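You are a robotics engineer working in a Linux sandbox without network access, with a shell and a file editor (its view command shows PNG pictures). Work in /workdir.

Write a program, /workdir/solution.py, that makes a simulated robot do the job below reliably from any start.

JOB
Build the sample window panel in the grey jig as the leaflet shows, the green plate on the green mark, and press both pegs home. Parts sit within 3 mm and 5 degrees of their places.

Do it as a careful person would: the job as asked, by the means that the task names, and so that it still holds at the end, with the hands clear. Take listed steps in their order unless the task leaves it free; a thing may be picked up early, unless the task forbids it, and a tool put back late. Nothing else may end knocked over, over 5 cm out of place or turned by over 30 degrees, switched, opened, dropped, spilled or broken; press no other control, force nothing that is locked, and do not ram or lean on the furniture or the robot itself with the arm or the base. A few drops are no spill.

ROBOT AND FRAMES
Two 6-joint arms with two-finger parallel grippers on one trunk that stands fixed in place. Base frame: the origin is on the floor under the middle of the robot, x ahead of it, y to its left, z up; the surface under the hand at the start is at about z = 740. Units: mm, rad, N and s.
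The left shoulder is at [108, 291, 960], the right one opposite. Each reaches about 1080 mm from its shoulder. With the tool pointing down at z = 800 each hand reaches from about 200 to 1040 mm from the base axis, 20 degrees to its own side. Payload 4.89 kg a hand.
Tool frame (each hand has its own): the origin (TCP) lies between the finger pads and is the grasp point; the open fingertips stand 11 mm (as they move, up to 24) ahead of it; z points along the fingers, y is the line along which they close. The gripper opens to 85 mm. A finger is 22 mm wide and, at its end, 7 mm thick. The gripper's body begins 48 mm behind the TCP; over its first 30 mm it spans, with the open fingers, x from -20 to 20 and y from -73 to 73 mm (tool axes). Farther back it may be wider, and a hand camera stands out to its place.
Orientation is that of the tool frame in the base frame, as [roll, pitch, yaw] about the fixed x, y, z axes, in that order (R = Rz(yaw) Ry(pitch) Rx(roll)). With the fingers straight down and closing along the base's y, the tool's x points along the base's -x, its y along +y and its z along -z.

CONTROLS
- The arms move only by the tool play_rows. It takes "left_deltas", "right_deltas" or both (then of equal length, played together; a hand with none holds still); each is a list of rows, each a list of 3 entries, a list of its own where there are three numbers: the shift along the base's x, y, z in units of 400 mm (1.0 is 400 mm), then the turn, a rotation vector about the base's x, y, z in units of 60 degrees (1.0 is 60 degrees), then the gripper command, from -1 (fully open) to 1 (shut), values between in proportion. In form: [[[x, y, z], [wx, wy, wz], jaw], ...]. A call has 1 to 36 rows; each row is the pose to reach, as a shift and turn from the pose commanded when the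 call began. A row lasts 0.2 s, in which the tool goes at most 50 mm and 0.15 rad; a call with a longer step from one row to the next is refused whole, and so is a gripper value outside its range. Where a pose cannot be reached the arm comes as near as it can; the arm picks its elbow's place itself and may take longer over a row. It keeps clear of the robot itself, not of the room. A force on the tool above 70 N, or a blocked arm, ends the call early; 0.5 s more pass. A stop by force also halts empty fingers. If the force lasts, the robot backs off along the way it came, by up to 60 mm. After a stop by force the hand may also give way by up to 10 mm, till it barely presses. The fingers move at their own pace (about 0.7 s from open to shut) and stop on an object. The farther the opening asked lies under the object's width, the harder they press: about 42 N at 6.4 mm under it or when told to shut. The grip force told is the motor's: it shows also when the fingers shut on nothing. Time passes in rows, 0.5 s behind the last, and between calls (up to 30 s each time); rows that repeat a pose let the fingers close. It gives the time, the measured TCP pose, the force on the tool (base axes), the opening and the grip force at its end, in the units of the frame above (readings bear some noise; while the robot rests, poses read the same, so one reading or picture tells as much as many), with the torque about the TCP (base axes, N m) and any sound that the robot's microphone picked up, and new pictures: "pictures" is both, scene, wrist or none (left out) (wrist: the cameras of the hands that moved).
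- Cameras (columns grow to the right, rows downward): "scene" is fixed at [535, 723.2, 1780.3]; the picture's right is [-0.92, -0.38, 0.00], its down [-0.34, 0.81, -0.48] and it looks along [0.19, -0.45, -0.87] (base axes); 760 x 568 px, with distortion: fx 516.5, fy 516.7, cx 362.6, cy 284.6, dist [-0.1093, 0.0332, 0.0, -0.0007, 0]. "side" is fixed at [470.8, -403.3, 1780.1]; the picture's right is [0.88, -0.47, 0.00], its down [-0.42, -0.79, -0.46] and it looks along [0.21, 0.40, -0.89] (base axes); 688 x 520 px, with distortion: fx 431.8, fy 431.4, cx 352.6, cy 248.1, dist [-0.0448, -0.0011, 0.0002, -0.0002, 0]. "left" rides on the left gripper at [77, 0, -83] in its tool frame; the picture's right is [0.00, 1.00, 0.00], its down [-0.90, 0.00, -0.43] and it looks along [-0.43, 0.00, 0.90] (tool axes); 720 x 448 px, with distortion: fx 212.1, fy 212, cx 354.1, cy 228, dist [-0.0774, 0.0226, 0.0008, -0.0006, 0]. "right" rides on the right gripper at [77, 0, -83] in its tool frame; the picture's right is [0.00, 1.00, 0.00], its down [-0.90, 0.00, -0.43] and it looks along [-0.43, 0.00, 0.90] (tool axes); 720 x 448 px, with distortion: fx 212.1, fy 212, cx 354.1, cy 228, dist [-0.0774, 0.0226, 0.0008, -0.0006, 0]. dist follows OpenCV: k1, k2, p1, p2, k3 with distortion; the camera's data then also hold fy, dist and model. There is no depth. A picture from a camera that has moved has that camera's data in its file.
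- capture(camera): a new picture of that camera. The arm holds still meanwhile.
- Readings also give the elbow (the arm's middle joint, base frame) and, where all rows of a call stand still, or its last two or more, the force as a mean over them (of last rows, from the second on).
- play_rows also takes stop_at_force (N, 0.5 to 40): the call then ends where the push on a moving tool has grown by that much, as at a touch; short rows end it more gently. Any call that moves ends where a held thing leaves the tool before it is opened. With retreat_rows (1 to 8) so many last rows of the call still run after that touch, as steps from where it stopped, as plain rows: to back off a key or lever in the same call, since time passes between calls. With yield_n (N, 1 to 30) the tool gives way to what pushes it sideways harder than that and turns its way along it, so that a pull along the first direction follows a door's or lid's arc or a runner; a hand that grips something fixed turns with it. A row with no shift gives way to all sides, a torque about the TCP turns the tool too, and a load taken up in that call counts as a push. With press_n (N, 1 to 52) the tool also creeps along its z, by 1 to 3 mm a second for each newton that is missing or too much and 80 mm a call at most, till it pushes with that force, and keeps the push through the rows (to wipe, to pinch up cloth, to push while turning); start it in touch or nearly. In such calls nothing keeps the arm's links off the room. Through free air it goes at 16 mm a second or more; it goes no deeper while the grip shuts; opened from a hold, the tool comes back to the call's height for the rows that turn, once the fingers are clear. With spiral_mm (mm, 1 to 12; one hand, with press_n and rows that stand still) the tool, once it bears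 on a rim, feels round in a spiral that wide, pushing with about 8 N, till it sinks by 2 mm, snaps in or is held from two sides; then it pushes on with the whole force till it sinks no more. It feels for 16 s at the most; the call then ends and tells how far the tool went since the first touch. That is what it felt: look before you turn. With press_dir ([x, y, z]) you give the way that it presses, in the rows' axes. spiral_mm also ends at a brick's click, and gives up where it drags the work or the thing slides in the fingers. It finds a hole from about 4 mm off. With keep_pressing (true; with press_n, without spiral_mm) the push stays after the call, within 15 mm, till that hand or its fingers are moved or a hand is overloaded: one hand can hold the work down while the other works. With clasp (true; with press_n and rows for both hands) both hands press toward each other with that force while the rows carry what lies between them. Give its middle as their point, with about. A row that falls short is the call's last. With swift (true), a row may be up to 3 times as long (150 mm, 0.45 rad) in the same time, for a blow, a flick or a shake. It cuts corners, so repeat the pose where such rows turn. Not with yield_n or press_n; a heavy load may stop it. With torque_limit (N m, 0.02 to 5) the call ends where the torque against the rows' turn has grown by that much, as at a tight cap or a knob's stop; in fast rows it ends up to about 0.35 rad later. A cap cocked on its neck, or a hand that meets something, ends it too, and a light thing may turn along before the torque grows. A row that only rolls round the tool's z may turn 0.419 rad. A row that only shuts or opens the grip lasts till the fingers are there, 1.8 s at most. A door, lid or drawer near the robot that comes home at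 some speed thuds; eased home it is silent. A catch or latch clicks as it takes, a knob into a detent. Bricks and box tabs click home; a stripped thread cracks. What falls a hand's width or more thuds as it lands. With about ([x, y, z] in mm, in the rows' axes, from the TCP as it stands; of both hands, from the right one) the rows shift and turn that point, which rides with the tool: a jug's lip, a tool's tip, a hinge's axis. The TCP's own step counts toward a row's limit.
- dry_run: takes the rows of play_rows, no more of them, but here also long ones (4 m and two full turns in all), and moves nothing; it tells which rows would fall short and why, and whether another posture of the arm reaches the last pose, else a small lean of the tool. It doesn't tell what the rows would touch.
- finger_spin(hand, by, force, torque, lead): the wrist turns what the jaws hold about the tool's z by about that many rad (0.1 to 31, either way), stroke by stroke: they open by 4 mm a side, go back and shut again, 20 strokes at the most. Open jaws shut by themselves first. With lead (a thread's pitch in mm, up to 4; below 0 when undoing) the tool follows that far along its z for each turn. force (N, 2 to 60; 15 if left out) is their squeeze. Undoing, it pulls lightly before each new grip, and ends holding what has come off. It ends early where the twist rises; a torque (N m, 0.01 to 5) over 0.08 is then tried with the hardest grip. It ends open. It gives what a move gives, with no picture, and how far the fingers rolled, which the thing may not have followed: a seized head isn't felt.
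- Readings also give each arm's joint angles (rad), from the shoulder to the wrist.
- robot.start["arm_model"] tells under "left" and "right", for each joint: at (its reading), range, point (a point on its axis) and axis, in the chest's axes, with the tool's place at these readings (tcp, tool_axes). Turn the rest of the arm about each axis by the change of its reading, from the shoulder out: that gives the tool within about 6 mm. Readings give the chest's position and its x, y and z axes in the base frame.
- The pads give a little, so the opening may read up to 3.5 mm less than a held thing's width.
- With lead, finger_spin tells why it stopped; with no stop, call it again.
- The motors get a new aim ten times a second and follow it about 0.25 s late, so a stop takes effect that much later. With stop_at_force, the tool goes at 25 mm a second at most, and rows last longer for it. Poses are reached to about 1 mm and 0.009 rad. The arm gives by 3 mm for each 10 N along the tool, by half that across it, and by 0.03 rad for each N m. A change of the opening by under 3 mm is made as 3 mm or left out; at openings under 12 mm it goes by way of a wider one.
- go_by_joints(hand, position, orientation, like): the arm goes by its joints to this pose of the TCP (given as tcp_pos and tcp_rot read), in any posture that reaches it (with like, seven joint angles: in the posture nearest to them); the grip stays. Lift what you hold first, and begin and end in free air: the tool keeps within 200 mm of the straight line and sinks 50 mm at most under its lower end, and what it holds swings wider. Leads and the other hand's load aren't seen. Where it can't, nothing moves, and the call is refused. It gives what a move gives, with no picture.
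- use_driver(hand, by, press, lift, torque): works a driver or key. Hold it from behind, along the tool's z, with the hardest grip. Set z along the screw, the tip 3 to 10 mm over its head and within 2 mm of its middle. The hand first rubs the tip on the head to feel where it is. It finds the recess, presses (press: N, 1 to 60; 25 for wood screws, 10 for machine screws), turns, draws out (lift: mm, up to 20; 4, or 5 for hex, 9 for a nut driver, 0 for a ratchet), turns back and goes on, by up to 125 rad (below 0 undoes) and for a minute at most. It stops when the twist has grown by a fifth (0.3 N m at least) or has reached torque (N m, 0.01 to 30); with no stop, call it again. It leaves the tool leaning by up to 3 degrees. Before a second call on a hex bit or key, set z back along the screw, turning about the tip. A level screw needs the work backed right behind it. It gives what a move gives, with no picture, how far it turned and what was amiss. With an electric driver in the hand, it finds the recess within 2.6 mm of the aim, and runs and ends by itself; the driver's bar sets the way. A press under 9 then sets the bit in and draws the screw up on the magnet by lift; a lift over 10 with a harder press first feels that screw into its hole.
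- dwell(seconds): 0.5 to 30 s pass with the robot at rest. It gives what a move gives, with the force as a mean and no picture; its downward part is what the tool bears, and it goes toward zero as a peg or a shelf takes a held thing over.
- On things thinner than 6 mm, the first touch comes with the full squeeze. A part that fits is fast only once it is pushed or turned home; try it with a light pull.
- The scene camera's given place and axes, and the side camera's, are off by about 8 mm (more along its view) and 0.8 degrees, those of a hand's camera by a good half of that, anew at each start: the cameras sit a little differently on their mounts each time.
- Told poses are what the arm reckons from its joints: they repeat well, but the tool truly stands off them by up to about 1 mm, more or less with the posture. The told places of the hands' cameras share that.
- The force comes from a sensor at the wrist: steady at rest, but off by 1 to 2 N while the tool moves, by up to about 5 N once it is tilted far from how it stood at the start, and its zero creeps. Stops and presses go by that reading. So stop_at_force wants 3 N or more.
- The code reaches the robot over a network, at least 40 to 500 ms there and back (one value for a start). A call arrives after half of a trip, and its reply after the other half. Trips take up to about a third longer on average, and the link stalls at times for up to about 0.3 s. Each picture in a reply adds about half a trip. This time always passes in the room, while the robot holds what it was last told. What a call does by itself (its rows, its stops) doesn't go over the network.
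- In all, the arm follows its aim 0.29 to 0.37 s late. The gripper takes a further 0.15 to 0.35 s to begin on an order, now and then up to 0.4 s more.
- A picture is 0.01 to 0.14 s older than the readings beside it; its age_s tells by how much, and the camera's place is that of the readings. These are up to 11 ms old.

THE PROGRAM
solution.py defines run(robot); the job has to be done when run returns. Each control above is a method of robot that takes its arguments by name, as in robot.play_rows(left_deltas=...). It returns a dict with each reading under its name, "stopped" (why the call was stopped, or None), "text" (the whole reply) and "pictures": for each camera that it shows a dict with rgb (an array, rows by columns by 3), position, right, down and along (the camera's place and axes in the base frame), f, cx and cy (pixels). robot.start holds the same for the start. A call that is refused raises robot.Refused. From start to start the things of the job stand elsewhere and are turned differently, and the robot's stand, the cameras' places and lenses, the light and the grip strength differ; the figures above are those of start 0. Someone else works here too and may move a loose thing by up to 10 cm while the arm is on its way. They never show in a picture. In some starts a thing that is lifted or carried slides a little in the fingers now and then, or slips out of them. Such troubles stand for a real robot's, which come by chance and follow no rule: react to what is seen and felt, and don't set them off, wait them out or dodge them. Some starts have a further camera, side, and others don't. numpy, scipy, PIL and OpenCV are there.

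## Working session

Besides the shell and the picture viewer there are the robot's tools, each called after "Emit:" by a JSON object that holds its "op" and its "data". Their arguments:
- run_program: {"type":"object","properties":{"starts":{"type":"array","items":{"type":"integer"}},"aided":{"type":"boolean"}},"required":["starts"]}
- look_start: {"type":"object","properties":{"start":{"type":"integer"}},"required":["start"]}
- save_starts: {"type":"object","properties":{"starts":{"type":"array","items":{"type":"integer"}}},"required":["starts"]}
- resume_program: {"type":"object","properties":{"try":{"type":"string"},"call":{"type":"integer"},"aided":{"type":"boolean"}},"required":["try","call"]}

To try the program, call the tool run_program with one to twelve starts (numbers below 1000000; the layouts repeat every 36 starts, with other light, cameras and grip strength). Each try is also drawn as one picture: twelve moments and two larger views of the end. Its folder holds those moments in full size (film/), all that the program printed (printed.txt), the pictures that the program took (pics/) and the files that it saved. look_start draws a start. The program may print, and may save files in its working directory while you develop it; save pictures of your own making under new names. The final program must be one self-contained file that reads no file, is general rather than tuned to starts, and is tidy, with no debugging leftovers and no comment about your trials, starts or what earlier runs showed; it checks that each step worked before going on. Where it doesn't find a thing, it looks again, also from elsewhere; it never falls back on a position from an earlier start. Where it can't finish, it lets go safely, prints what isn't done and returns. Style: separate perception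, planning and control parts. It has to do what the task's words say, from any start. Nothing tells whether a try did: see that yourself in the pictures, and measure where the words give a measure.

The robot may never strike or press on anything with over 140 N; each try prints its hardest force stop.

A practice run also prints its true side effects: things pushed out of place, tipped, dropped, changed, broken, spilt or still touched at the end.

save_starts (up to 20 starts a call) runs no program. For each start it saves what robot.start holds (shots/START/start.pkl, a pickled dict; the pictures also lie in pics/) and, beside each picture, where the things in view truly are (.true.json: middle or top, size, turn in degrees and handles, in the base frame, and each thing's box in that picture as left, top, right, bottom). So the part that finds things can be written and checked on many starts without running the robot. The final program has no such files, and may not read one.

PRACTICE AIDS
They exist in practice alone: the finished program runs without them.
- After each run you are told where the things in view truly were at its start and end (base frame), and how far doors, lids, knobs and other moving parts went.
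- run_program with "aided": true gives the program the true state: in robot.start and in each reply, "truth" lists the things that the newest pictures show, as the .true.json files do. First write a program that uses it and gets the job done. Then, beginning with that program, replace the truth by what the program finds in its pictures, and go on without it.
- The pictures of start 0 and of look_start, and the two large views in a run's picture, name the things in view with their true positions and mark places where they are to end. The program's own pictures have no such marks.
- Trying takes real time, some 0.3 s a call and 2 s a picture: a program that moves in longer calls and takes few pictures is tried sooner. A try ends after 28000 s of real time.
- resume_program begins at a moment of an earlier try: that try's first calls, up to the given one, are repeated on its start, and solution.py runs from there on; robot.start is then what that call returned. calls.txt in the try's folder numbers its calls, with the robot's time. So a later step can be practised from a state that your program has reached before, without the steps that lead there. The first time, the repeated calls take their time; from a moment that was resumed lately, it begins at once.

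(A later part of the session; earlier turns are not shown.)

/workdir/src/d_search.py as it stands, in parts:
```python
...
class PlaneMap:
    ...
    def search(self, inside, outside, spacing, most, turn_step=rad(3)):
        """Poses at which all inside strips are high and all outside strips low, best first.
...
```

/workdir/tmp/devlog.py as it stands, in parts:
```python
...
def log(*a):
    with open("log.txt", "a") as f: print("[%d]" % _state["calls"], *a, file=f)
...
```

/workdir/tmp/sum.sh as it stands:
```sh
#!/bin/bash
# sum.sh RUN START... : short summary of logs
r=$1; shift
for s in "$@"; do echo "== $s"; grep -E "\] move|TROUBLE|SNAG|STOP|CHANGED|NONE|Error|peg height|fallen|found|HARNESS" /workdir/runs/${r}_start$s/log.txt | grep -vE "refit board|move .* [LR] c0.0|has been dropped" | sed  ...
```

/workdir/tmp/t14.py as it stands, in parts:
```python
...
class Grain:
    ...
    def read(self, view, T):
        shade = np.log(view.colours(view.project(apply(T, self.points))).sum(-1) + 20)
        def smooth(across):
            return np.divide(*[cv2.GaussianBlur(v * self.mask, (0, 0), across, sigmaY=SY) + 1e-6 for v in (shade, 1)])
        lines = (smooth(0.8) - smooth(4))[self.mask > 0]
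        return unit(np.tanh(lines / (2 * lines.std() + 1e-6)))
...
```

Emit:
{"op": "run_program", "data": {"starts": [72,74,76,77,79,80,83,84,86,87,88,89]}}

```text
start 72: the program ran to its end; ended at 1316 s after 558 calls; force stops 0; side effects: none; picture: runs/027_start72/film.png
truly, at the start (base frame, mm): sole plate middle [740.0, 550.0, 771.0], turned -177.0 degrees; head plate middle [732.0, 628.0, 771.0], turned 180.0 degrees; wall stud middle [728.0, 411.0, 771.0], turned -4.0 degrees; window trimmer middle [939.0, 326.0, 771.0], turned -97.0 degrees; insulation block middle [601.0, -357.0, 770.0], turned -48.0 degrees; wall stud middle [743.0, 478.0, 771.0], turned 1.0 degrees; window trimmer middle [931.0, 137.0, 771.0], turned -70.0 degrees; insulation block middle [877.0, -382.0, 770.0], turned 111.0 degrees; sheathing board middle [775.0, -170.0, 776.0], turned 0.0 degrees; oak peg middle [812.0, 697.0, 749.0], turned 45.0 degrees; oak peg middle [864.0, 680.0, 749.0], turned -168.0 degrees
truly, at the end (base frame, mm): sole plate middle [730.0, 321.0, 789.0], turned 180.0 degrees; head plate middle [730.0, -1.0, 789.0], turned 0.0 degrees; wall stud middle [811.0, 160.0, 789.0], turned -90.0 degrees; window trimmer middle [730.0, 84.0, 789.0], turned -180.0 degrees; insulation block middle [729.0, 41.0, 788.0], turned -90.0 degrees; wall stud middle [649.0, 160.0, 789.0], turned -90.0 degrees; window trimmer middle [730.0, 235.0, 789.0], turned 0.0 degrees; insulation block middle [731.0, 278.0, 788.0], turned 90.0 degrees; sheathing board middle [730.0, 160.0, 825.0], turned -90.0 degrees; oak peg middle [730.0, 321.0, 823.0], turned 73.0 degrees; oak peg middle [730.0, -1.0, 822.0], turned 130.0 degrees
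The panel is built.

start 74: the program ran to its end; ended at 1258 s after 550 calls; force stops 0; side effects: none; picture: runs/027_start74/film.png
truly, at the start (base frame, mm): sole plate middle [742.0, 447.0, 771.0], turned 176.0 degrees; head plate middle [750.0, 519.0, 771.0], turned 177.0 degrees; wall stud middle [1003.0, 462.0, 771.0], turned 71.0 degrees; window trimmer middle [920.0, 144.0, 771.0], turned -93.0 degrees; insulation block middle [697.0, -488.0, 770.0], turned 5.0 degrees; wall stud middle [739.0, 346.0, 771.0], turned 10.0 degrees; window trimmer middle [919.0, -37.0, 771.0], turned -91.0 degrees; insulation block middle [948.0, -471.0, 770.0], turned 118.0 degrees; sheathing board middle [775.0, -270.0, 776.0], turned 0.0 degrees; oak peg middle [665.0, 575.0, 749.0], turned 38.0 degrees; oak peg middle [772.0, 619.0, 749.0], turned -163.0 degrees
truly, at the end (base frame, mm): sole plate middle [730.0, 220.0, 789.0], turned 180.0 degrees; head plate middle [731.0, -102.0, 789.0], turned 0.0 degrees; wall stud middle [811.0, 59.0, 789.0], turned 90.0 degrees; window trimmer middle [730.0, -15.0, 789.0], turned 180.0 degrees; insulation block middle [730.0, -59.0, 788.0], turned 90.0 degrees; wall stud middle [649.0, 59.0, 789.0], turned -90.0 degrees; window trimmer middle [730.0, 134.0, 789.0], turned 180.0 degrees; insulation block middle [729.0, 177.0, 788.0], turned 90.0 degrees; sheathing board middle [731.0, 58.0, 825.0], turned 90.0 degrees; oak peg middle [730.0, 220.0, 823.0], turned -49.0 degrees; oak peg middle [731.0, -102.0, 822.0], turned 102.0 degrees
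The panel is built.

start 76: the program ran to its end; ended at 1222 s after 468 calls; force stops 0; side effects: none; picture: runs/027_start76/film.png
truly, at the start (base frame, mm): sole plate middle [665.0, 439.0, 771.0], turned -179.0 degrees; head plate middle [850.0, 603.0, 771.0], turned -2.0 degrees; wall stud middle [692.0, 300.0, 771.0], turned -2.0 degrees; window trimmer middle [881.0, 166.0, 771.0], turned -97.0 degrees; insulation block middle [522.0, -463.0, 770.0], turned 120.0 degrees; wall stud middle [651.0, 372.0, 771.0], turned -3.0 degrees; window trimmer middle [876.0, -52.0, 771.0], turned 77.0 degrees; insulation block middle [737.0, -489.0, 770.0], turned -177.0 degrees; sheathing board middle [725.0, -270.0, 776.0], turned 0.0 degrees; oak peg middle [548.0, 508.0, 749.0], turned -24.0 degrees; oak peg middle [928.0, 340.0, 749.0], turned 131.0 degrees
truly, at the end (base frame, mm): sole plate middle [680.0, 221.0, 789.0], turned 180.0 degrees; head plate middle [680.0, -102.0, 789.0], turned 0.0 degrees; wall stud middle [762.0, 59.0, 789.0], turned 90.0 degrees; window trimmer middle [680.0, 133.0, 789.0], turned 180.0 degrees; insulation block middle [680.0, -59.0, 788.0], turned 90.0 degrees; wall stud middle [599.0, 59.0, 789.0], turned -90.0 degrees; window trimmer middle [680.0, -16.0, 789.0], turned 0.0 degrees; insulation block middle [680.0, 177.0, 788.0], turned -90.0 degrees; sheathing board middle [680.0, 60.0, 825.0], turned 90.0 degrees; oak peg middle [680.0, -102.0, 823.0], turned -127.0 degrees; oak peg middle [680.0, 221.0, 822.0], turned 137.0 degrees
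The panel is built.

start 77: the program ran to its end; ended at 1075 s after 451 calls; force stops 0; side effects: none; picture: runs/027_start77/film.png
truly, at the start (base frame, mm): sole plate middle [991.0, 533.0, 771.0], turned -135.0 degrees; head plate middle [509.0, 639.0, 771.0], turned -176.0 degrees; wall stud middle [691.0, 350.0, 771.0], turned 0.0 degrees; window trimmer middle [890.0, 173.0, 771.0], turned 96.0 degrees; insulation block middle [510.0, -395.0, 770.0], turned 52.0 degrees; wall stud middle [602.0, 427.0, 771.0], turned 5.0 degrees; window trimmer middle [876.0, -26.0, 771.0], turned -105.0 degrees; insulation block middle [803.0, -415.0, 770.0], turned 38.0 degrees; sheathing board middle [725.0, -220.0, 776.0], turned 0.0 degrees; oak peg middle [758.0, 655.0, 749.0], turned 118.0 degrees; oak peg middle [746.0, 505.0, 749.0], turned 46.0 degrees
truly, at the end (base frame, mm): sole plate middle [680.0, 271.0, 789.0], turned 180.0 degrees; head plate middle [680.0, -52.0, 789.0], turned 0.0 degrees; wall stud middle [761.0, 110.0, 789.0], turned 90.0 degrees; window trimmer middle [679.0, 184.0, 789.0], turned 0.0 degrees; insulation block middle [679.0, 228.0, 788.0], turned -90.0 degrees; wall stud middle [598.0, 110.0, 789.0], turned -90.0 degrees; window trimmer middle [680.0, 35.0, 789.0], turned -180.0 degrees; insulation block middle [680.0, -9.0, 788.0], turned 90.0 degrees; sheathing board middle [680.0, 109.0, 825.0], turned 90.0 degrees; oak peg middle [680.0, -52.0, 823.0], turned 108.0 degrees; oak peg middle [680.0, 271.0, 823.0], turned 27.0 degrees
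The panel is built.

start 79: the program ran to its end; ended at 1307 s after 571 calls; force stops 0; side effects: none; picture: runs/027_start79/film.png
truly, at the start (base frame, mm): sole plate middle [666.0, 446.0, 771.0], turned -154.0 degrees; head plate middle [997.0, 376.0, 771.0], turned 75.0 degrees; wall stud middle [705.0, 260.0, 771.0], turned -1.0 degrees; window trimmer middle [882.0, 63.0, 771.0], turned 74.0 degrees; insulation block middle [636.0, -491.0, 770.0], turned -110.0 degrees; wall stud middle [707.0, 579.0, 771.0], turned -172.0 degrees; window trimmer middle [874.0, -128.0, 771.0], turned -114.0 degrees; insulation block middle [798.0, -529.0, 770.0], turned -157.0 degrees; sheathing board middle [725.0, -320.0, 776.0], turned 0.0 degrees; oak peg middle [683.0, 320.0, 749.0], turned -29.0 degrees; oak peg middle [888.0, 283.0, 749.0], turned 164.0 degrees
truly, at the end (base frame, mm): sole plate middle [680.0, 170.0, 789.0], turned 180.0 degrees; head plate middle [680.0, -151.0, 789.0], turned 0.0 degrees; wall stud middle [599.0, 9.0, 789.0], turned -90.0 degrees; window trimmer middle [680.0, 84.0, 789.0], turned 0.0 degrees; insulation block middle [681.0, -109.0, 788.0], turned -90.0 degrees; wall stud middle [762.0, 9.0, 789.0], turned 90.0 degrees; window trimmer middle [681.0, -66.0, 789.0], turned 0.0 degrees; insulation block middle [681.0, 126.0, 788.0], turned -90.0 degrees; sheathing board middle [681.0, 10.0, 825.0], turned 90.0 degrees; oak peg middle [680.0, 170.0, 823.0], turned -81.0 degrees; oak peg middle [680.0, -151.0, 822.0], turned -162.0 degrees
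The panel is built.

start 80: the program ran to its end; ended at 1026 s after 490 calls; force stops 0; side effects: none; picture: runs/027_start80/film.png
truly, at the start (base frame, mm): sole plate middle [625.0, 450.0, 771.0], turned 179.0 degrees; head plate middle [582.0, 587.0, 771.0], turned -46.0 degrees; wall stud middle [627.0, 317.0, 771.0], turned 2.0 degrees; window trimmer middle [823.0, 173.0, 771.0], turned 94.0 degrees; insulation block middle [487.0, -448.0, 770.0], turned -108.0 degrees; wall stud middle [587.0, 386.0, 771.0], turned 1.0 degrees; window trimmer middle [846.0, -53.0, 771.0], turned -96.0 degrees; insulation block middle [691.0, -468.0, 770.0], turned 136.0 degrees; sheathing board middle [675.0, -270.0, 776.0], turned 0.0 degrees; oak peg middle [740.0, 541.0, 749.0], turned 78.0 degrees; oak peg middle [855.0, 348.0, 749.0], turned 117.0 degrees
truly, at the end (base frame, mm): sole plate middle [630.0, 221.0, 789.0], turned -180.0 degrees; head plate middle [630.0, -101.0, 789.0], turned 0.0 degrees; wall stud middle [711.0, 60.0, 789.0], turned 90.0 degrees; window trimmer middle [630.0, 135.0, 789.0], turned 0.0 degrees; insulation block middle [628.0, 178.0, 788.0], turned 90.0 degrees; wall stud middle [549.0, 60.0, 789.0], turned -90.0 degrees; window trimmer middle [630.0, -15.0, 789.0], turned 0.0 degrees; insulation block middle [631.0, -57.0, 788.0], turned 90.0 degrees; sheathing board middle [630.0, 61.0, 825.0], turned 90.0 degrees; oak peg middle [630.0, 221.0, 823.0], turned 14.0 degrees; oak peg middle [630.0, -101.0, 822.0], turned 108.0 degrees
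The panel is built.

start 83: the program ran to its end; ended at 1045 s after 453 calls; force stops 0; side effects: none; picture: runs/027_start83/film.png
truly, at the start (base frame, mm): sole plate middle [1046.0, 456.0, 771.0], turned 73.0 degrees; head plate middle [659.0, 505.0, 771.0], turned -1.0 degrees; wall stud middle [838.0, 259.0, 771.0], turned 11.0 degrees; window trimmer middle [925.0, 91.0, 771.0], turned -104.0 degrees; insulation block middle [517.0, -386.0, 770.0], turned -134.0 degrees; wall stud middle [713.0, 351.0, 771.0], turned -3.0 degrees; window trimmer middle [937.0, -127.0, 771.0], turned -85.0 degrees; insulation block middle [726.0, -519.0, 770.0], turned 19.0 degrees; sheathing board middle [775.0, -320.0, 776.0], turned 0.0 degrees; oak peg middle [923.0, 579.0, 749.0], turned 16.0 degrees; oak peg middle [766.0, 437.0, 749.0], turned 70.0 degrees
truly, at the end (base frame, mm): sole plate middle [730.0, 170.0, 789.0], turned 180.0 degrees; head plate middle [730.0, -152.0, 789.0], turned 0.0 degrees; wall stud middle [811.0, 9.0, 789.0], turned 90.0 degrees; window trimmer middle [730.0, 83.0, 789.0], turned 180.0 degrees; insulation block middle [731.0, 126.0, 788.0], turned -90.0 degrees; wall stud middle [648.0, 9.0, 789.0], turned -90.0 degrees; window trimmer middle [730.0, -66.0, 789.0], turned 0.0 degrees; insulation block middle [731.0, -109.0, 788.0], turned 90.0 degrees; sheathing board middle [729.0, 10.0, 825.0], turned 90.0 degrees; oak peg middle [730.0, -152.0, 822.0], turned 52.0 degrees; oak peg middle [730.0, 170.0, 823.0], turned 40.0 degrees
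The panel is built.

start 84: the program ran to its end; ended at 1072 s after 455 calls; force stops 0; side effects: none; picture: runs/027_start84/film.png
truly, at the start (base frame, mm): sole plate middle [679.0, 450.0, 771.0], turned -180.0 degrees; head plate middle [703.0, 517.0, 771.0], turned -180.0 degrees; wall stud middle [670.0, 311.0, 771.0], turned 177.0 degrees; window trimmer middle [868.0, 247.0, 771.0], turned -87.0 degrees; insulation block middle [607.0, -490.0, 770.0], turned -99.0 degrees; wall stud middle [701.0, 381.0, 771.0], turned -2.0 degrees; window trimmer middle [887.0, 4.0, 771.0], turned 69.0 degrees; insulation block middle [756.0, -515.0, 770.0], turned 69.0 degrees; sheathing board middle [725.0, -270.0, 776.0], turned 0.0 degrees; oak peg middle [976.0, 466.0, 749.0], turned 80.0 degrees; oak peg middle [813.0, 596.0, 749.0], turned -139.0 degrees
truly, at the end (base frame, mm): sole plate middle [681.0, 220.0, 789.0], turned 180.0 degrees; head plate middle [681.0, -101.0, 789.0], turned 0.0 degrees; wall stud middle [762.0, 59.0, 789.0], turned 90.0 degrees; window trimmer middle [680.0, 134.0, 789.0], turned 180.0 degrees; insulation block middle [680.0, -58.0, 788.0], turned 90.0 degrees; wall stud middle [599.0, 59.0, 789.0], turned -90.0 degrees; window trimmer middle [681.0, -16.0, 789.0], turned 0.0 degrees; insulation block middle [682.0, 177.0, 788.0], turned 90.0 degrees; sheathing board middle [681.0, 60.0, 825.0], turned 90.0 degrees; oak peg middle [681.0, -102.0, 823.0], turned 106.0 degrees; oak peg middle [681.0, 220.0, 823.0], turned -140.0 degrees
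The panel is built.

start 86: the program ran to its end; ended at 1054 s after 476 calls; force stops 0; side effects: none; picture: runs/027_start86/film.png
truly, at the start (base frame, mm): sole plate middle [673.0, 545.0, 771.0], turned 177.0 degrees; head plate middle [562.0, 657.0, 771.0], turned 177.0 degrees; wall stud middle [707.0, 421.0, 771.0], turned 0.0 degrees; window trimmer middle [989.0, 552.0, 771.0], turned -87.0 degrees; insulation block middle [731.0, -357.0, 770.0], turned 92.0 degrees; wall stud middle [680.0, 485.0, 771.0], turned 0.0 degrees; window trimmer middle [861.0, 26.0, 771.0], turned 101.0 degrees; insulation block middle [875.0, -367.0, 770.0], turned 80.0 degrees; sheathing board middle [725.0, -170.0, 776.0], turned 0.0 degrees; oak peg middle [727.0, 711.0, 749.0], turned -2.0 degrees; oak peg middle [890.0, 712.0, 749.0], turned 86.0 degrees
truly, at the end (base frame, mm): sole plate middle [680.0, 321.0, 789.0], turned -180.0 degrees; head plate middle [680.0, -1.0, 789.0], turned 0.0 degrees; wall stud middle [761.0, 160.0, 789.0], turned 90.0 degrees; window trimmer middle [680.0, 234.0, 789.0], turned -180.0 degrees; insulation block middle [680.0, 42.0, 788.0], turned 90.0 degrees; wall stud middle [598.0, 160.0, 789.0], turned -90.0 degrees; window trimmer middle [680.0, 85.0, 789.0], turned 0.0 degrees; insulation block middle [681.0, 278.0, 788.0], turned -90.0 degrees; sheathing board middle [679.0, 160.0, 825.0], turned -90.0 degrees; oak peg middle [680.0, 321.0, 823.0], turned -64.0 degrees; oak peg middle [680.0, -1.0, 822.0], turned 42.0 degrees
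The panel is built.

start 87: the program ran to its end; ended at 1048 s after 463 calls; force stops 0; side effects: none; picture: runs/027_start87/film.png
truly, at the start (base frame, mm): sole plate middle [705.0, 452.0, 771.0], turned 178.0 degrees; head plate middle [656.0, 564.0, 771.0], turned 8.0 degrees; wall stud middle [691.0, 303.0, 771.0], turned 179.0 degrees; window trimmer middle [912.0, 170.0, 771.0], turned -95.0 degrees; insulation block middle [605.0, -464.0, 770.0], turned -143.0 degrees; wall stud middle [1004.0, 463.0, 771.0], turned 85.0 degrees; window trimmer middle [904.0, -1.0, 771.0], turned -100.0 degrees; insulation block middle [848.0, -490.0, 770.0], turned -45.0 degrees; sheathing board middle [775.0, -270.0, 776.0], turned 0.0 degrees; oak peg middle [705.0, 376.0, 749.0], turned 145.0 degrees; oak peg middle [874.0, 616.0, 749.0], turned -50.0 degrees
truly, at the end (base frame, mm): sole plate middle [730.0, 221.0, 789.0], turned 180.0 degrees; head plate middle [729.0, -102.0, 789.0], turned 0.0 degrees; wall stud middle [811.0, 59.0, 789.0], turned 90.0 degrees; window trimmer middle [730.0, 133.0, 789.0], turned 180.0 degrees; insulation block middle [729.0, -59.0, 788.0], turned -90.0 degrees; wall stud middle [648.0, 59.0, 789.0], turned -90.0 degrees; window trimmer middle [730.0, -16.0, 789.0], turned 180.0 degrees; insulation block middle [730.0, 176.0, 788.0], turned -90.0 degrees; sheathing board middle [730.0, 60.0, 825.0], turned 90.0 degrees; oak peg middle [729.0, -102.0, 822.0], turned 100.0 degrees; oak peg middle [730.0, 221.0, 823.0], turned -122.0 degrees
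The panel is built.

start 88: the program ran to its end; ended at 991 s after 438 calls; force stops 0; side effects: none; picture: runs/027_start88/film.png
truly, at the start (base frame, mm): sole plate middle [601.0, 587.0, 771.0], turned 166.0 degrees; head plate middle [640.0, 464.0, 771.0], turned 178.0 degrees; wall stud middle [627.0, 252.0, 771.0], turned -179.0 degrees; window trimmer middle [841.0, 80.0, 771.0], turned -88.0 degrees; insulation block middle [569.0, -546.0, 770.0], turned -177.0 degrees; wall stud middle [780.0, 325.0, 771.0], turned 0.0 degrees; window trimmer middle [832.0, -114.0, 771.0], turned -105.0 degrees; insulation block middle [799.0, -567.0, 770.0], turned -64.0 degrees; sheathing board middle [675.0, -320.0, 776.0], turned 0.0 degrees; oak peg middle [777.0, 520.0, 749.0], turned -128.0 degrees; oak peg middle [926.0, 407.0, 749.0], turned 69.0 degrees
truly, at the end (base frame, mm): sole plate middle [630.0, 171.0, 789.0], turned -180.0 degrees; head plate middle [630.0, -151.0, 789.0], turned 0.0 degrees; wall stud middle [711.0, 9.0, 789.0], turned 90.0 degrees; window trimmer middle [630.0, 84.0, 789.0], turned -180.0 degrees; insulation block middle [629.0, -108.0, 788.0], turned -91.0 degrees; wall stud middle [549.0, 9.0, 789.0], turned -90.0 degrees; window trimmer middle [630.0, -65.0, 789.0], turned -180.0 degrees; insulation block middle [629.0, 128.0, 788.0], turned -90.0 degrees; sheathing board middle [630.0, 10.0, 825.0], turned 90.0 degrees; oak peg middle [630.0, -151.0, 823.0], turned 179.0 degrees; oak peg middle [630.0, 171.0, 823.0], turned 1.0 degrees
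The panel is built.

start 89: the program ran to its end; ended at 986 s after 438 calls; force stops 0; side effects: none; picture: runs/027_start89/film.png
truly, at the start (base frame, mm): sole plate middle [625.0, 450.0, 771.0], turned 179.0 degrees; head plate middle [625.0, 520.0, 771.0], turned -179.0 degrees; wall stud middle [633.0, 306.0, 771.0], turned -5.0 degrees; window trimmer middle [917.0, 380.0, 771.0], turned -10.0 degrees; insulation block middle [544.0, -470.0, 770.0], turned -49.0 degrees; wall stud middle [655.0, 380.0, 771.0], turned 1.0 degrees; window trimmer middle [828.0, 71.0, 771.0], turned 107.0 degrees; insulation block middle [778.0, -476.0, 770.0], turned 30.0 degrees; sheathing board middle [675.0, -270.0, 776.0], turned 0.0 degrees; oak peg middle [958.0, 448.0, 749.0], turned -19.0 degrees; oak peg middle [670.0, 597.0, 749.0], turned 126.0 degrees
truly, at the end (base frame, mm): sole plate middle [631.0, 220.0, 789.0], turned 180.0 degrees; head plate middle [630.0, -102.0, 789.0], turned 0.0 degrees; wall stud middle [712.0, 59.0, 789.0], turned 90.0 degrees; window trimmer middle [630.0, -16.0, 789.0], turned 180.0 degrees; insulation block middle [630.0, -59.0, 788.0], turned -90.0 degrees; wall stud middle [549.0, 59.0, 789.0], turned -90.0 degrees; window trimmer middle [630.0, 134.0, 789.0], turned 0.0 degrees; insulation block middle [630.0, 176.0, 788.0], turned 90.0 degrees; sheathing board middle [630.0, 60.0, 825.0], turned 90.0 degrees; oak peg middle [631.0, 220.0, 823.0], turned 20.0 degrees; oak peg middle [630.0, -102.0, 823.0], turned 43.0 degrees
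The panel is built.
```

```bash
cd /workdir; cp -r src tmp/src_run027; tmp/sum.sh 027 72 74 76 77 79 80 83 84 86 87 88 89 | grep -v "\] move"; for s in 72 74 76 77 79 80 83 84 86 87 88 89; do echo $s dabs $(grep -c " dab " runs/027_start$s/log.txt) firm $(grep " firm " runs/027_start$s/log.txt | awk -F'[][]' '{print $4}' | awk '{printf "%s ",$3}') proud $(grep -c "proud" runs/027_start$s/log.txt) blockh $(grep "block height" runs/027_start$s/log.txt | awk '{printf "%s ",$NF}'); done
```

```text
== 72
[69] TROUBLE the head plate is not where it was
[82] found head plate [647.4 611.2 771.8 0.0 0.0 -178.7]
[99] watch 1.9 1.9 [0.8 1.9 3.2 0.1] [0.8 2. 3.1 3.2] CHANGED
[130] watch 1.9 1.9 [ 1.2 0.4 4.8 -5.6] [1.3 0.7 4.3 9.3] CHANGED
[143] watch 2.0 2.0 [ -0. -0.2 5.2 -14.8] [0.1 0. 5.4 7. ] CHANGED
[163] STOP stopped in row 9 (left hand): the held thing left the tool; the commanded pose is now the measured one
[163] TROUBLE the stud has slipped out of the fingers
[176] fallen stud 0.7 [756.5 319.1 839.4 88.8 -0.3 -140.5]
[176] found stud [756.5 319.1 839.5 88.8 -0.3 -140.5]
[199] STOP stopped in row 8 (right hand): the held thing left the tool; the commanded pose is now the measured one
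[199] TROUBLE the stud has slipped out of the fingers
[212] found stud [531.3 10.3 771.8 0.0 0.0 -85.0]
[227] watch 1.8 1.8 [-0.8 -0.9 1.8 5.3] [-0.8 0. 6.1 1.8] CHANGED
[248] watch 1.9 1.9 [-1. 0. 2.2 10.2] [-1. 0.1 1.3 0.9] CHANGED
[297] STOP stopped in row 5 (left hand): the held thing left the tool; the commanded pose is now the measured one
[297] TROUBLE the trimmer has slipped out of the fingers
[310] found trimmer [931.7 137.5 771.8 0.0 0.0 109.4]
[362] watch 1.9 1.9 [-1. -1.5 1.5 -8.5] [-1. -1.6 2.4 4.7] CHANGED
[463] watch 2.0 2.0 [-1.6 0.9 1. -1.8] [-1.6 1.2 0. -0.9] CHANGED
[510] peg height -0.6
[557] peg height -0.6
== 74
[88] watch 1.6 1.7 [ 1.2 -0. 0.5 29.8] [ 1.2 0.1 0.2 12.5] CHANGED
[179] STOP stopped in row 14 (left hand): the held thing left the tool; the commanded pose is now the measured one
[179] TROUBLE the trimmer has slipped out of the fingers
[192] fallen trimmer 0.8 [746.0 120.5 822.2 -0.2 -34.9 17.5]
[192] found trimmer [745.9 120.5 822.2 -0.2 -34.9 17.5]
[219] watch 1.9 1.9 [ 1.5 2.1 -0.3 -5.6] [ 1.5 1.8 -0.8 -6.4] CHANGED
[289] watch 1.9 1.9 [ 2.8 -1.4 -0.7 0.7] [ 2.8 -1.3 -0.2 0.7] CHANGED
[312] watch 1.7 1.7 [ 3.1 -0.2 -1. -4.7] [ 3.1 -0.1 -2. 5.8] CHANGED
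[421] peg height 2.3
[426] peg height 2.0
[431] peg height 2.0
[510] TROUBLE the peg did not find the plate's hole
[549] peg height 0.5
== 76
[66] TROUBLE the head plate is not where it was
[202] watch 2.0 2.0 [ 1.6 1.5 1. -7.2] [1.7 1.5 1.3 4.1] CHANGED
[315] watch 1.9 1.9 [ 2. -1.1 -0.2 -0.8] [ 2. -1.1 -0. 3.7] CHANGED
[337] watch 1.8 1.8 [ 2.6 -0.3 1. -13.4] [ 2.6 -0.3 1. -13.4] CHANGED
[420] peg height -0.4
[467] peg height 0.3
== 77
[130] watch 2.0 2.0 [ 0.3 0.1 0.2 -34.9] [ 0.3 0.2 0.1 -29.2] CHANGED
[130] SNAG the stud has caught
[233] watch 2.0 2.0 [-2.3 0.1 0.4 1.9] [-2.3 0. 0.8 6.2] CHANGED
[305] watch 1.7 1.7 [ 1.6 0.3 -0.8 0.7] [ 1.6 0.3 -0.8 0.7] CHANGED
[345] watch 1.6 1.6 [-1.7 -0.3 0.2 2.8] [-1.7 -0.3 0.2 2.8] CHANGED
[415] peg height -0.3
[450] peg height 0.4
== 79
[88] watch 1.9 1.9 [ -0.2 1.1 6.9 -17. ] [ -0.2 1.1 6.5 -28.4] CHANGED
[198] STOP stopped in row 5 (right hand): the held thing left the tool; the commanded pose is now the measured one
[198] TROUBLE the trimmer has slipped out of the fingers
[211] fallen trimmer 0.9 [867.8 -137.8 758.9 -88.6 -0.0 -91.7]
[211] found trimmer [867.8 -137.8 758.8 -88.6 -0.0 -91.7]
[221] STOP stopped in row 5 (left hand): the held thing left the tool; the commanded pose is now the measured one
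[221] TROUBLE the trimmer has slipped out of the fingers
[235] fallen trimmer 0.9 [873.8 -134.3 758.9 -88.6 0.0 -94.8]
[235] found trimmer [873.8 -134.2 759.0 -88.6 0.0 -94.8]
[257] STOP stopped in row 14 (left hand): the held thing left the tool; the commanded pose is now the measured one
[257] TROUBLE the trimmer has slipped out of the fingers
[270] fallen trimmer 0.8 [337.1 193.6 758.7 -88.7 0.1 49.0]
[270] found trimmer [337.1 193.6 758.7 -88.7 0.1 49.0]
[314] watch 1.9 1.9 [ 0.7 0.5 6.6 -3.9] [0.8 0.4 6.1 1.7] CHANGED
[422] watch 1.9 1.9 [ 1.7 -0.4 -0.3 1.4] [ 1.7 -0.3 0.1 5.2] CHANGED
[514] peg height 0.0
[570] peg height 0.1
== 80
[139] watch 1.5 1.7 [ 1.1 -0.6 7.1 -5.4] [ 1.1 -0.5 7. -12.9] CHANGED
[193] TROUBLE the trimmer has slipped out of the fingers
[206] found trimmer [631.0 134.9 790.3 0.0 0.0 -0.1]
[297] STOP stopped in row 1 (right hand): the held thing left the tool; the commanded pose is now the measured one
[297] TROUBLE the insulation block has slipped out of the fingers
[310] fallen insulation block 0.7 [488.6 -406.1 764.3 -91.7 -0.2 162.5]
[310] found insulation block [488.6 -406.1 764.4 -91.8 -0.2 162.6]
[442] peg height -0.8
[489] peg height 0.2
== 83
[306] watch 1.8 1.8 [ 1.1 -0.1 1.3 -11.2] [ 1.1 -0.1 1.3 -11.2] CHANGED
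[343] watch 1.8 1.8 [ 0.7 -0.6 1.3 -10.9] [ 0.7 -0.6 1.3 -10.9] CHANGED
[373] watch 2.0 2.0 [-2.3 0.9 0.8 1.6] [-2.3 0.9 0.6 0.7] CHANGED
[419] peg height 0.7
[452] peg height -0.0
== 84
[149] watch 1.8 1.8 [ 1.6 0.8 -1. 0.7] [ 1.6 0.7 0.3 22.5] CHANGED
[166] watch 2.0 2.0 [ 0.2 0.2 0.8 -15.4] [ 0.2 0.3 0.1 -17.9] CHANGED
[263] watch 1.9 1.9 [ 1.7 -1.1 -0.7 -5. ] [ 1.7 -1.2 -0.2 -1.4] CHANGED
[402] peg height 1.3
[454] peg height 0.2
== 86
[39] TROUBLE the sole plate is not where it was
[52] found sole plate [631.6 603.3 770.9 0.0 0.0 178.5]
[99] watch 1.8 1.8 [-1.9 0.8 6.1 -2.7] [-1.8 0.7 6.3 7.9] CHANGED
[366] watch 1.4 1.5 [-1.7 0. -0.2 -5.2] [-1.7 0. -0.2 -5.2] CHANGED
[395] watch 1.6 1.7 [-2.3 -0.1 4.6 11.1] [-2.3 -0.2 0.6 29.4] CHANGED
[442] peg height 1.0
[475] peg height -0.2
== 87
[187] TROUBLE the trimmer has been moved
[215] watch 1.9 1.9 [ 1.6 1. 0.1 -4.4] [1.6 0.8 0. 4.8] CHANGED
[251] watch 2.0 2.0 [-0.7 -1.5 1.9 12.3] [-0.7 -1.7 1.4 10.4] CHANGED
[370] watch 1.9 1.9 [ 2.5 -0.1 0.4 2.6] [ 2.5 -0.3 0.8 3.9] CHANGED
[416] peg height 1.9
[462] peg height 0.3
== 88
[48] watch 1.7 1.7 [0.1 0.4 6.6 7.6] [ 0.1 0.6 6.2 -0.1] CHANGED
[278] TROUBLE the insulation block has slipped out of the fingers
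[291] fallen insulation block 0.6 [629.4 -113.2 792.9 -6.8 -0.4 -0.6]
[291] found insulation block [629.6 -103.6 787.0 4.5 -0.3 -0.1]
[402] peg height 0.8
[437] peg height -0.7
== 89
[76] watch 1.9 1.9 [-1.7 -0.1 -0.2 -2.2] [ -1.7 -0.2 -0.5 -11.7] CHANGED
[105] watch 1.9 1.9 [ 1.6 0.3 -0. -0.7] [ 1.6 0.6 -0.2 5.2] CHANGED
[305] watch 1.9 1.9 [-1.7 0.3 -0.1 6.1] [-1.7 0.4 0. 0.3] CHANGED
[397] peg height -0.2
[437] peg height 0.3
72 dabs 6 firm -9.6 -6.6 proud 1 blockh -1.4 -1.1
74 dabs 27 firm -8.8 -4.9 -5. -5. -5. -4.8 -4.9 -5. -4.9 -5.7 proud 0 blockh -0.3 1.3
76 dabs 6 firm -9.1 -9. proud 0 blockh -1.1 -0.5
77 dabs 6 firm -9.3 -9.1 proud 1 blockh -0.4 -1.2
79 dabs 10 firm -9.3 -8.9 proud 0 blockh -0.5 -0.7
80 dabs 6 firm -8.9 -7. proud 0 blockh -0.4 -1.4
83 dabs 6 firm -8.7 -8.7 proud 0 blockh -0.8 -0.2
84 dabs 9 firm -9.2 -9.3 proud 0 blockh -0.3 0.5
86 dabs 6 firm -9.2 -9.1 proud 0 blockh 0.2 0.1
87 dabs 6 firm -9. -7.3 proud 0 blockh -0.6 1.1
88 dabs 6 firm -9. -8.5 proud 0 blockh -1.1 0.1
89 dabs 9 firm -9. -8.1 proud 0 blockh -0.5 -0.7
```

View /workdir/runs/027_start72/film.png

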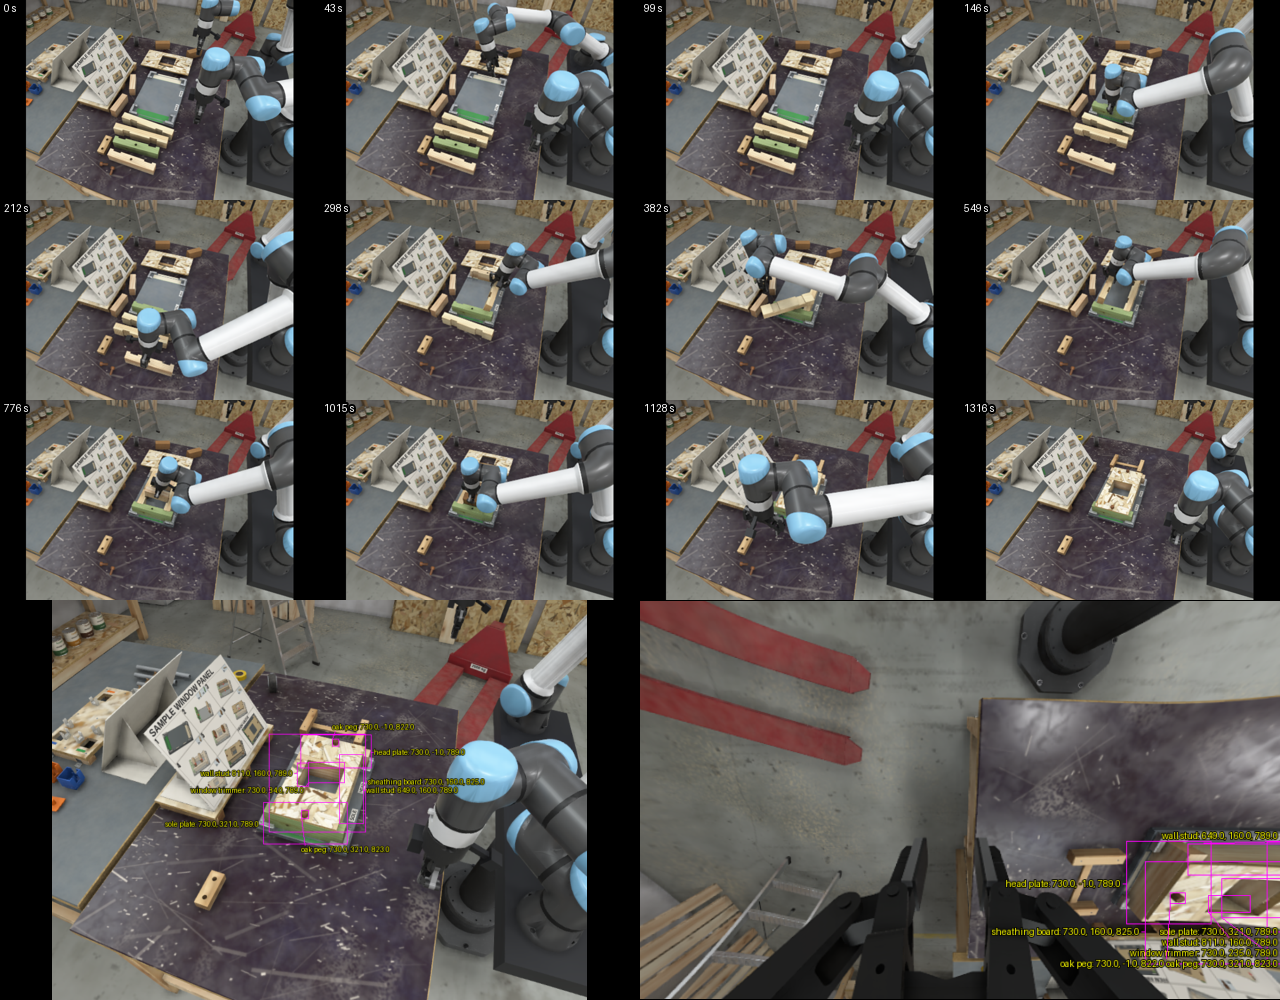

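```bash
cd /workdir; sed -n '/^\[4[0-9][0-9]\]/p;/^\[5[0-9][0-9]\]/p' runs/027_start74/log.txt | grep -vE "refit peg|watch" | cut -c1-170 | sed 's/  */ /g'; echo; sed -n '/^\[2[3-7][0-9]\]/p' runs/027_start79/log.txt | grep -vE "refit" | cut -c1-170
```

```text
[404] sighted [0.4 0.2 0. ] [-1.3 0.8 -0.2] misfit [-1. 2.5 -0. ]
[406] dab [ 0.2 0.1 -4.5] [-0.2 -0.5 0.1]
[408] dab [-0.2 -0.4 -7.5] [-0.1 -0.4 -0.3]
[410] dab [ 0.2 -0.7 -2.1] [ 0.1 0. -1.6]
[411] firm [-0.3 -0.6 -8.8] [ 1.3 -2.2 10.2]
[411] down off [-1.4 -1.8 9.7] [ 1.3 2.2 10.2]
[415] peg stands [0.6 0. 9.5]
[419] pressed off [-0. 0. 2.3] [-12.2 3.2 45.1]
[420] pressed off [-0. 0. 2.3] [-12.1 3. 45.1]
[421] peg height 2.3
[425] pressed off [ 0.6 -0.1 2. ] [-4.6 -0.9 25.4]
[426] peg height 2.0
[430] pressed off [0.3 0. 2. ] [-12.4 2.8 50.1]
[431] peg height 2.0
[433] move peg L* c0.1 (s-13 p10 r-0 d20) [771.8, 619.01, 747.98, 0.0, 10.0, -155.22]
[437] gripped 20.8 29.1 [-0.5 0.2 -0.2]
[441] set down off [ 0.5 -0. -0.6] [-0.4 0.2 -0.1]
[448] refit_seated board True [0.95] [-1. 0.1 -0.1] [-0.3 0.3 0.8]
[448] seated at True [1.06, 1.44, 67.58, -0.02, -0.01, 90.11] [1.3 1.4 0. 1.5 1.4 0.1]
[450] move peg R c0.0 (s-7 p52 r0 d11) [493.96, 179.32, 747.98, 0.0, 10.0, 119.43]
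[455] gripped 20.5 29.1 [-0.2 0.3 0.4]
[460] sighted [0.7 0.1 0. ] [1. 1.3 3.7] misfit [-0.3 -1.4 -0. ]
[462] dab [-0.4 0.4 -9.5] [-0.5 -0.4 1. ]
[464] dab [-0.7 -0.1 -7.1] [-2.2 -0.4 0.3]
[466] dab [-0.2 -0.3 -2.3] [-0.3 0.4 -0.7]
[467] firm [-0.3 -0.4 -4.9] [-0.2 -0.1 0.3]
[469] dab [-0.1 -0.1 -0.9] [-1.1 -0.5 0.1]
[471] dab [ 0.2 0.4 -1.3] [-0.2 -0.5 -0.2]
[473] dab [ 0.6 -0.1 -2.7] [ 0.6 0.2 -0.2]
[474] firm [ 0.4 0.2 -5. ] [ 3.1 -4.2 16.7]
[476] dab [-0.3 0.4 -4.7] [-0. -0.1 -2.3]
[477] firm [-0.4 0.4 -5. ] [ 0.3 2. 16. ]
[479] dab [-0.9 0.1 -4.9] [-0.1 0. -1. ]
[480] firm [-1.2 -0.7 -5. ] [-1.9 -0.3 14.6]
[482] dab [-0.4 -0.9 -4.3] [-0.6 -0.9 -0.8]
[483] firm [-0.3 -0.6 -4.8] [-3. -5.2 0.3]
[485] dab [-0.7 -0.1 -0.3] [ 0.1 -0.5 0.2]
[487] dab [ 0.1 -0. -0.2] [ 0.6 -0.1 0.5]
[489] dab [ 1.1 0.1 -0.7] [ 0.2 -0.3 0.7]
[491] dab [-0.1 -0.5 -1.7] [ 0.1 -0.4 -0.9]
[493] dab [-0.2 0.7 -2.3] [ 0.4 0.6 -0.6]
[494] firm [-0.3 0.4 -4.9] [ 0.8 -1.4 17.2]
[496] dab [ 0.3 0.8 -3.6] [ 1.4 3.6 -0.9]
[497] firm [-0.1 0.9 -5. ] [ 2.5 5.8 15.9]
[499] dab [-0.5 0.8 -4.4] [ 0. 3.2 -1.2]
[500] firm [-1. 1.1 -4.9] [-0.3 3.5 -0.5]
[502] dab [-0.1 0.1 -1.6] [-0.3 2.9 -0.3]
[504] dab [-0.8 -0.9 -1.1] [-0.9 0.6 0.3]
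[506] dab [-0.2 -0.1 0. ] [-0.9 0.7 0. ]
[508] dab [-0.1 -0.2 0.3] [-0.5 -0.1 0.4]
[510] dab [ 0.6 -0.4 0.5] [ 0.2 -0.3 0.8]
[510] TROUBLE the peg did not find the plate's hole
[514] set down off [0.2 0.3 1.8] [-1.1 0.1 0.2]
[520] refit_seated board True [0.97] [-2.6 -1.9 0.1] [-0.1 -0.6 12.7]
[520] seated at True [2.92, -1.19, 67.66, -0.03, -0.05, 90.83] [ 5.2 -1.3 0. 1.4 -1.3 0.3]
[522] move peg R c0.0 (s-7 p52 r0 d11) [494.68, 56.5, 747.98, -0.0, 10.0, 88.45]
[527] gripped 20.5 28.7 [0. 0.2 0.5]
[532] sighted [0.6 0. 0. ] [-0.8 0.6 2.8] misfit [-0.2 -5.3 -0. ]
[534] dab [-0.1 -0.1 -9. ] [0.1 0.3 0.4]
[536] dab [-0.1 0.2 -7. ] [-0.1 -0.1 0.2]
[538] dab [ 0.2 0.1 -3. ] [-0.4 0.2 -2.1]
[539] firm [-0.2 0.2 -5.7] [0.2 0.4 1. ]
[539] down off [-5.1 -0.1 8.3] [ 0.4 -0.2 1. ]
[543] peg stands [ 0.4 0.2 12.9]
[547] pressed off [0. 0.1 0.5] [-11.1 -3.8 44.4]
[548] pressed off [0. 0.1 0.5] [-11. -3.8 44.4]
[549] peg height 0.5

[235]    fallen trimmer 0.97 [873.87, -134.3, 758.98, -88.6, 0.02, -94.88]
[235]    found trimmer [873.84, -134.29, 759.0, -88.6, 0.02, -94.87]
[238] move trimmer R* c11.7 (s36 p-34 r90 d32) [874.67, -134.55, 758.48, -88.82, 0.01, -94.72]
[242]    gripped 63.2 43.4 [ 0.6 -0.3 -0.1]
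[246]    set down off(part axes) [ 0.5 -0.5  0.8] mrad [-0.5  0.9  2.2] [-1.4  0.3  1.5]
[251] move trimmer L* c7.0 (s18 p-34 r0 d28) [444.32, 12.19, 808.81, 158.2, -89.79, 51.05]
[255]    gripped 38.0 44.3 [ 0.4 -0.5  0.5]
[257] STOP stopped in row 14 (left hand): the held thing left the tool; the commanded pose is now the measured one
[257] TROUBLE the trimmer has slipped out of the fingers
[270]    fallen trimmer 0.88 [337.13, 193.65, 758.77, -88.74, 0.17, 49.02]
[270]    found trimmer [337.13, 193.65, 758.77, -88.73, 0.17, 49.02]
[273] move trimmer L* c5.7 (s0 p-34 r-90 d32) [338.06, 194.12, 760.27, -89.43, 0.82, 48.88]
[277]    gripped 63.2 43.3 [-0.4 -0.2  0.1]
```

```bash
cd /workdir; python3 - <<'EOF'
import re,glob
for f in sorted(glob.glob('runs/02[47]_start*/log.txt')):
    arm=None; out=[]; L=open(f).read().split('\n')
    for i,l in enumerate(L):
        m=re.search(r'move peg (\w)(\*?) c(\S+) \(s(\S+) p(\S+)',l)
        if m: arm=m.group(1)+m.group(5)
        if 'sighted' in l:
            v=re.findall(r'\[([^\]]*)\]',l); hz=v[-2].split()
            d=[]
            for k in L[i+1:]:
                if ' dab ' in k or ' firm ' in k: d.append(('F' if 'firm' in k else '')+re.findall(r'\[([^\]]*)\]',k)[1].split()[2])
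                else: break
            out.append('%s dx%s dz%s: %s'%(arm,hz[0],hz[2],' '.join(d[:9])))
    print(f[5:16],' | '.join(out))
EOF
```

```text
024_start37 L52 dx0.9 dz-0.3: -4.6 -7.7 -1. 0.2 -1.9 F-8. | L45 dx-1.7 dz2.: -5.4 -8.2 -0.3 1.1 -0.7 -1. -2.3 F-7.7 | R52 dx0.9 dz0.5: -6.2 -7.5 -0.9 -1. -0. -2.5 F-7.6
024_start39 L52 dx1.7 dz-3.3: -7.4 -7.5 -4. F-6.3 | R52 dx-0.2 dz0.5: -5.8 -7.7 -0.7 -4.3 F-7. | R52 dx-0.9 dz0.3: -5.3 -8.1 -0.4 -0.2 -0.9 0.2 1.5 0.8 -0.6
024_start42 L52 dx0.4 dz-5.3: -6.1 -7.8 -2.3 F-7.4 | R52 dx-0.2 dz-1.9: -1.6 -7.5 -5.4 F-7.7 | R52 dx-0.7 dz0.4: -5.2 -7.9 -0.7 -0.2 -0.8 0.6 1.4 1.2 -1.1 | R45 dx0.1 dz2.2: -6.7 -8.1 -1.2 0.8 -0.2 -0.5 -0.1 -0.7 -0.3
024_start45 L52 dx-0.5 dz-0.7: -4.3 -7.7 -1.7 F-7.3 | R52 dx0.3 dz1.7: -6.9 -7.9 -0.6 -1.2 -1.2 0.7 0.7 0.6 -1.1
024_start46 L52 dx-1. dz-4.: 0.4 -8.4 -1.4 F-7.9 | L52 dx-1.7 dz-1.9: -2.6 -8.3 -1. -0.3 -1. -1. -0.1 -0.9 -3.
024_start49 L52 dx0.1 dz-1.6: -2.9 -7.9 -0.8 0.2 0.6 -0.1 0.5 0.6 1.2 | R52 dx1.4 dz0.1: -4.6 -8.5 -0.3 -0.1 -1.4 F-8.1 | L52 dx-0.9 dz-1.: -3.8 -7.5 -0.8 1.2 -0.5 -0.8 -0.4 -0.9 0.8 | L52 dx0.3 dz-1.: -3.4 -7.9 -1.3 -0.3 -1.9 F-7.3
024_start54 
024_start55 L52 dx-0.1 dz1.1: -6.6 -7.7 -2.1 F-7. | L52 dx0.9 dz-0.8: -4.1 -7.8 -1.8 F-7.2
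024_start57 L52 dx0.2 dz1.5: -7.6 -8. -0.3 -0.5 1.5 0.5 0.7 -1.2 0.8 | R52 dx-0.1 dz2.2: -6.6 -8.7 -1.5 F-7.5 | L52 dx0.5 dz1.5: -6.5 -8.1 -0.6 0.5 -0.9 -2. F-6.9 | L52 dx1.8 dz-4.4: -6.4 -8.1 -0.2 1.7 1.2 -0.8 -1. -0.8 0.6
024_start58 R45 dx-2.4 dz3.9: -5.9 -7.5 -0.7 1.8 1.8 -0.4 -0.8 0.2 0.4 | L52 dx0. dz1.8: -6.9 -7.9 -1. 0.1 1.2 0.4 0.7 -0.3 -1. | L52 dx-1. dz1.5: -7. -7.8 -0. 0.3 -0.3 0.7 -0.9 -0.6 0.5 | L52 dx-1. dz0.8: -6.4 -7.4 -0.6 -0.1 -0.9 1.8 1.3 -0.7 -0.9 | L52 dx-0.4 dz1.9: -7.2 -8.2 -2.4 F-6.8 | L52 dx-0.8 dz-1.5: -3.5 -7.9 -0.6 0.1 0.4 -4.4 F-7.4
024_start64 L52 dx-0.7 dz-0.1: -4.8 -7.8 -1. 0.6 -1.8 F-7.3
024_start70 L52 dx-0.8 dz0.2: -5.1 -8.2 -2. F-7.6 | R52 dx-1. dz1.6: -7.3 -8.4 -0.1 1.5 1.4 -4.1 F-6.9
027_start72 L52 dx0.7 dz-4.3: -5.7 -7.2 -2.5 F-9.6 | R52 dx1.8 dz2.5: -7.5 -6.7 -3.8 F-6.6
027_start74 L52 dx-1.3 dz-0.2: -4.5 -7.5 -2.1 F-8.8 | R52 dx1. dz3.7: -9.5 -7.1 -2.3 F-4.9 -0.9 -1.3 -2.7 F-5. -4.7 | R52 dx-0.8 dz2.8: -9. -7. -3. F-5.7
027_start76 R52 dx0.4 dz-1.8: -2.1 -7.5 -2. F-9.1 | L52 dx0.7 dz1.4: -6. -7.3 -2.3 F-9.
027_start77 L52 dx0.9 dz-1.1: -4.1 -6.8 -2.2 F-9.3 | L45 dx-0.9 dz1.8: -5.7 -7. -2.3 F-9.1
027_start79 L52 dx-0.1 dz-2.3: -2.5 -6.8 -2.3 F-9.3 | R52 dx1.6 dz-2.6: -1.2 -4.5 -1.1 -1.2 -1.1 -7. -2.1 F-8.9
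027_start80 L52 dx-0.5 dz-0.8: -4.1 -7. -2. F-8.9 | R52 dx0.1 dz2.8: -8.3 -7.2 -4.2 F-7.
027_start83 L52 dx0.2 dz0.3: -5.2 -6.7 -3.1 F-8.7 | L45 dx-1.2 dz3.6: -4.3 -6.9 -1.9 F-8.7
027_start84 L52 dx-0.1 dz-1.6: -2.8 -7.4 -2.5 F-9.2 | R52 dx1. dz0.9: -5.7 -7.5 -0.4 -0.4 -1.3 -2.4 F-9.3
027_start86 L52 dx-0.6 dz0.1: -4.9 -7. -3.8 F-9.2 | L52 dx-1.1 dz-0.1: -4.7 -7.2 -2.7 F-9.1
027_start87 L52 dx-1.5 dz-0.4: -3.9 -7. -2.8 F-9. | L52 dx-1. dz1.6: -6.1 -6.6 -3.1 F-7.3
027_start88 L52 dx0.4 dz-0.5: -4.7 -6.7 -2.1 F-9. | L45 dx-0.6 dz-0.2: -4.6 -6.8 -1.8 F-8.5
027_start89 L52 dx-1.2 dz1.5: -6.5 -6.7 -1.9 F-9. | L52 dx-0.2 dz1.1: -7. -6.4 -1.5 -0. -0.3 -6.2 F-8.1
```

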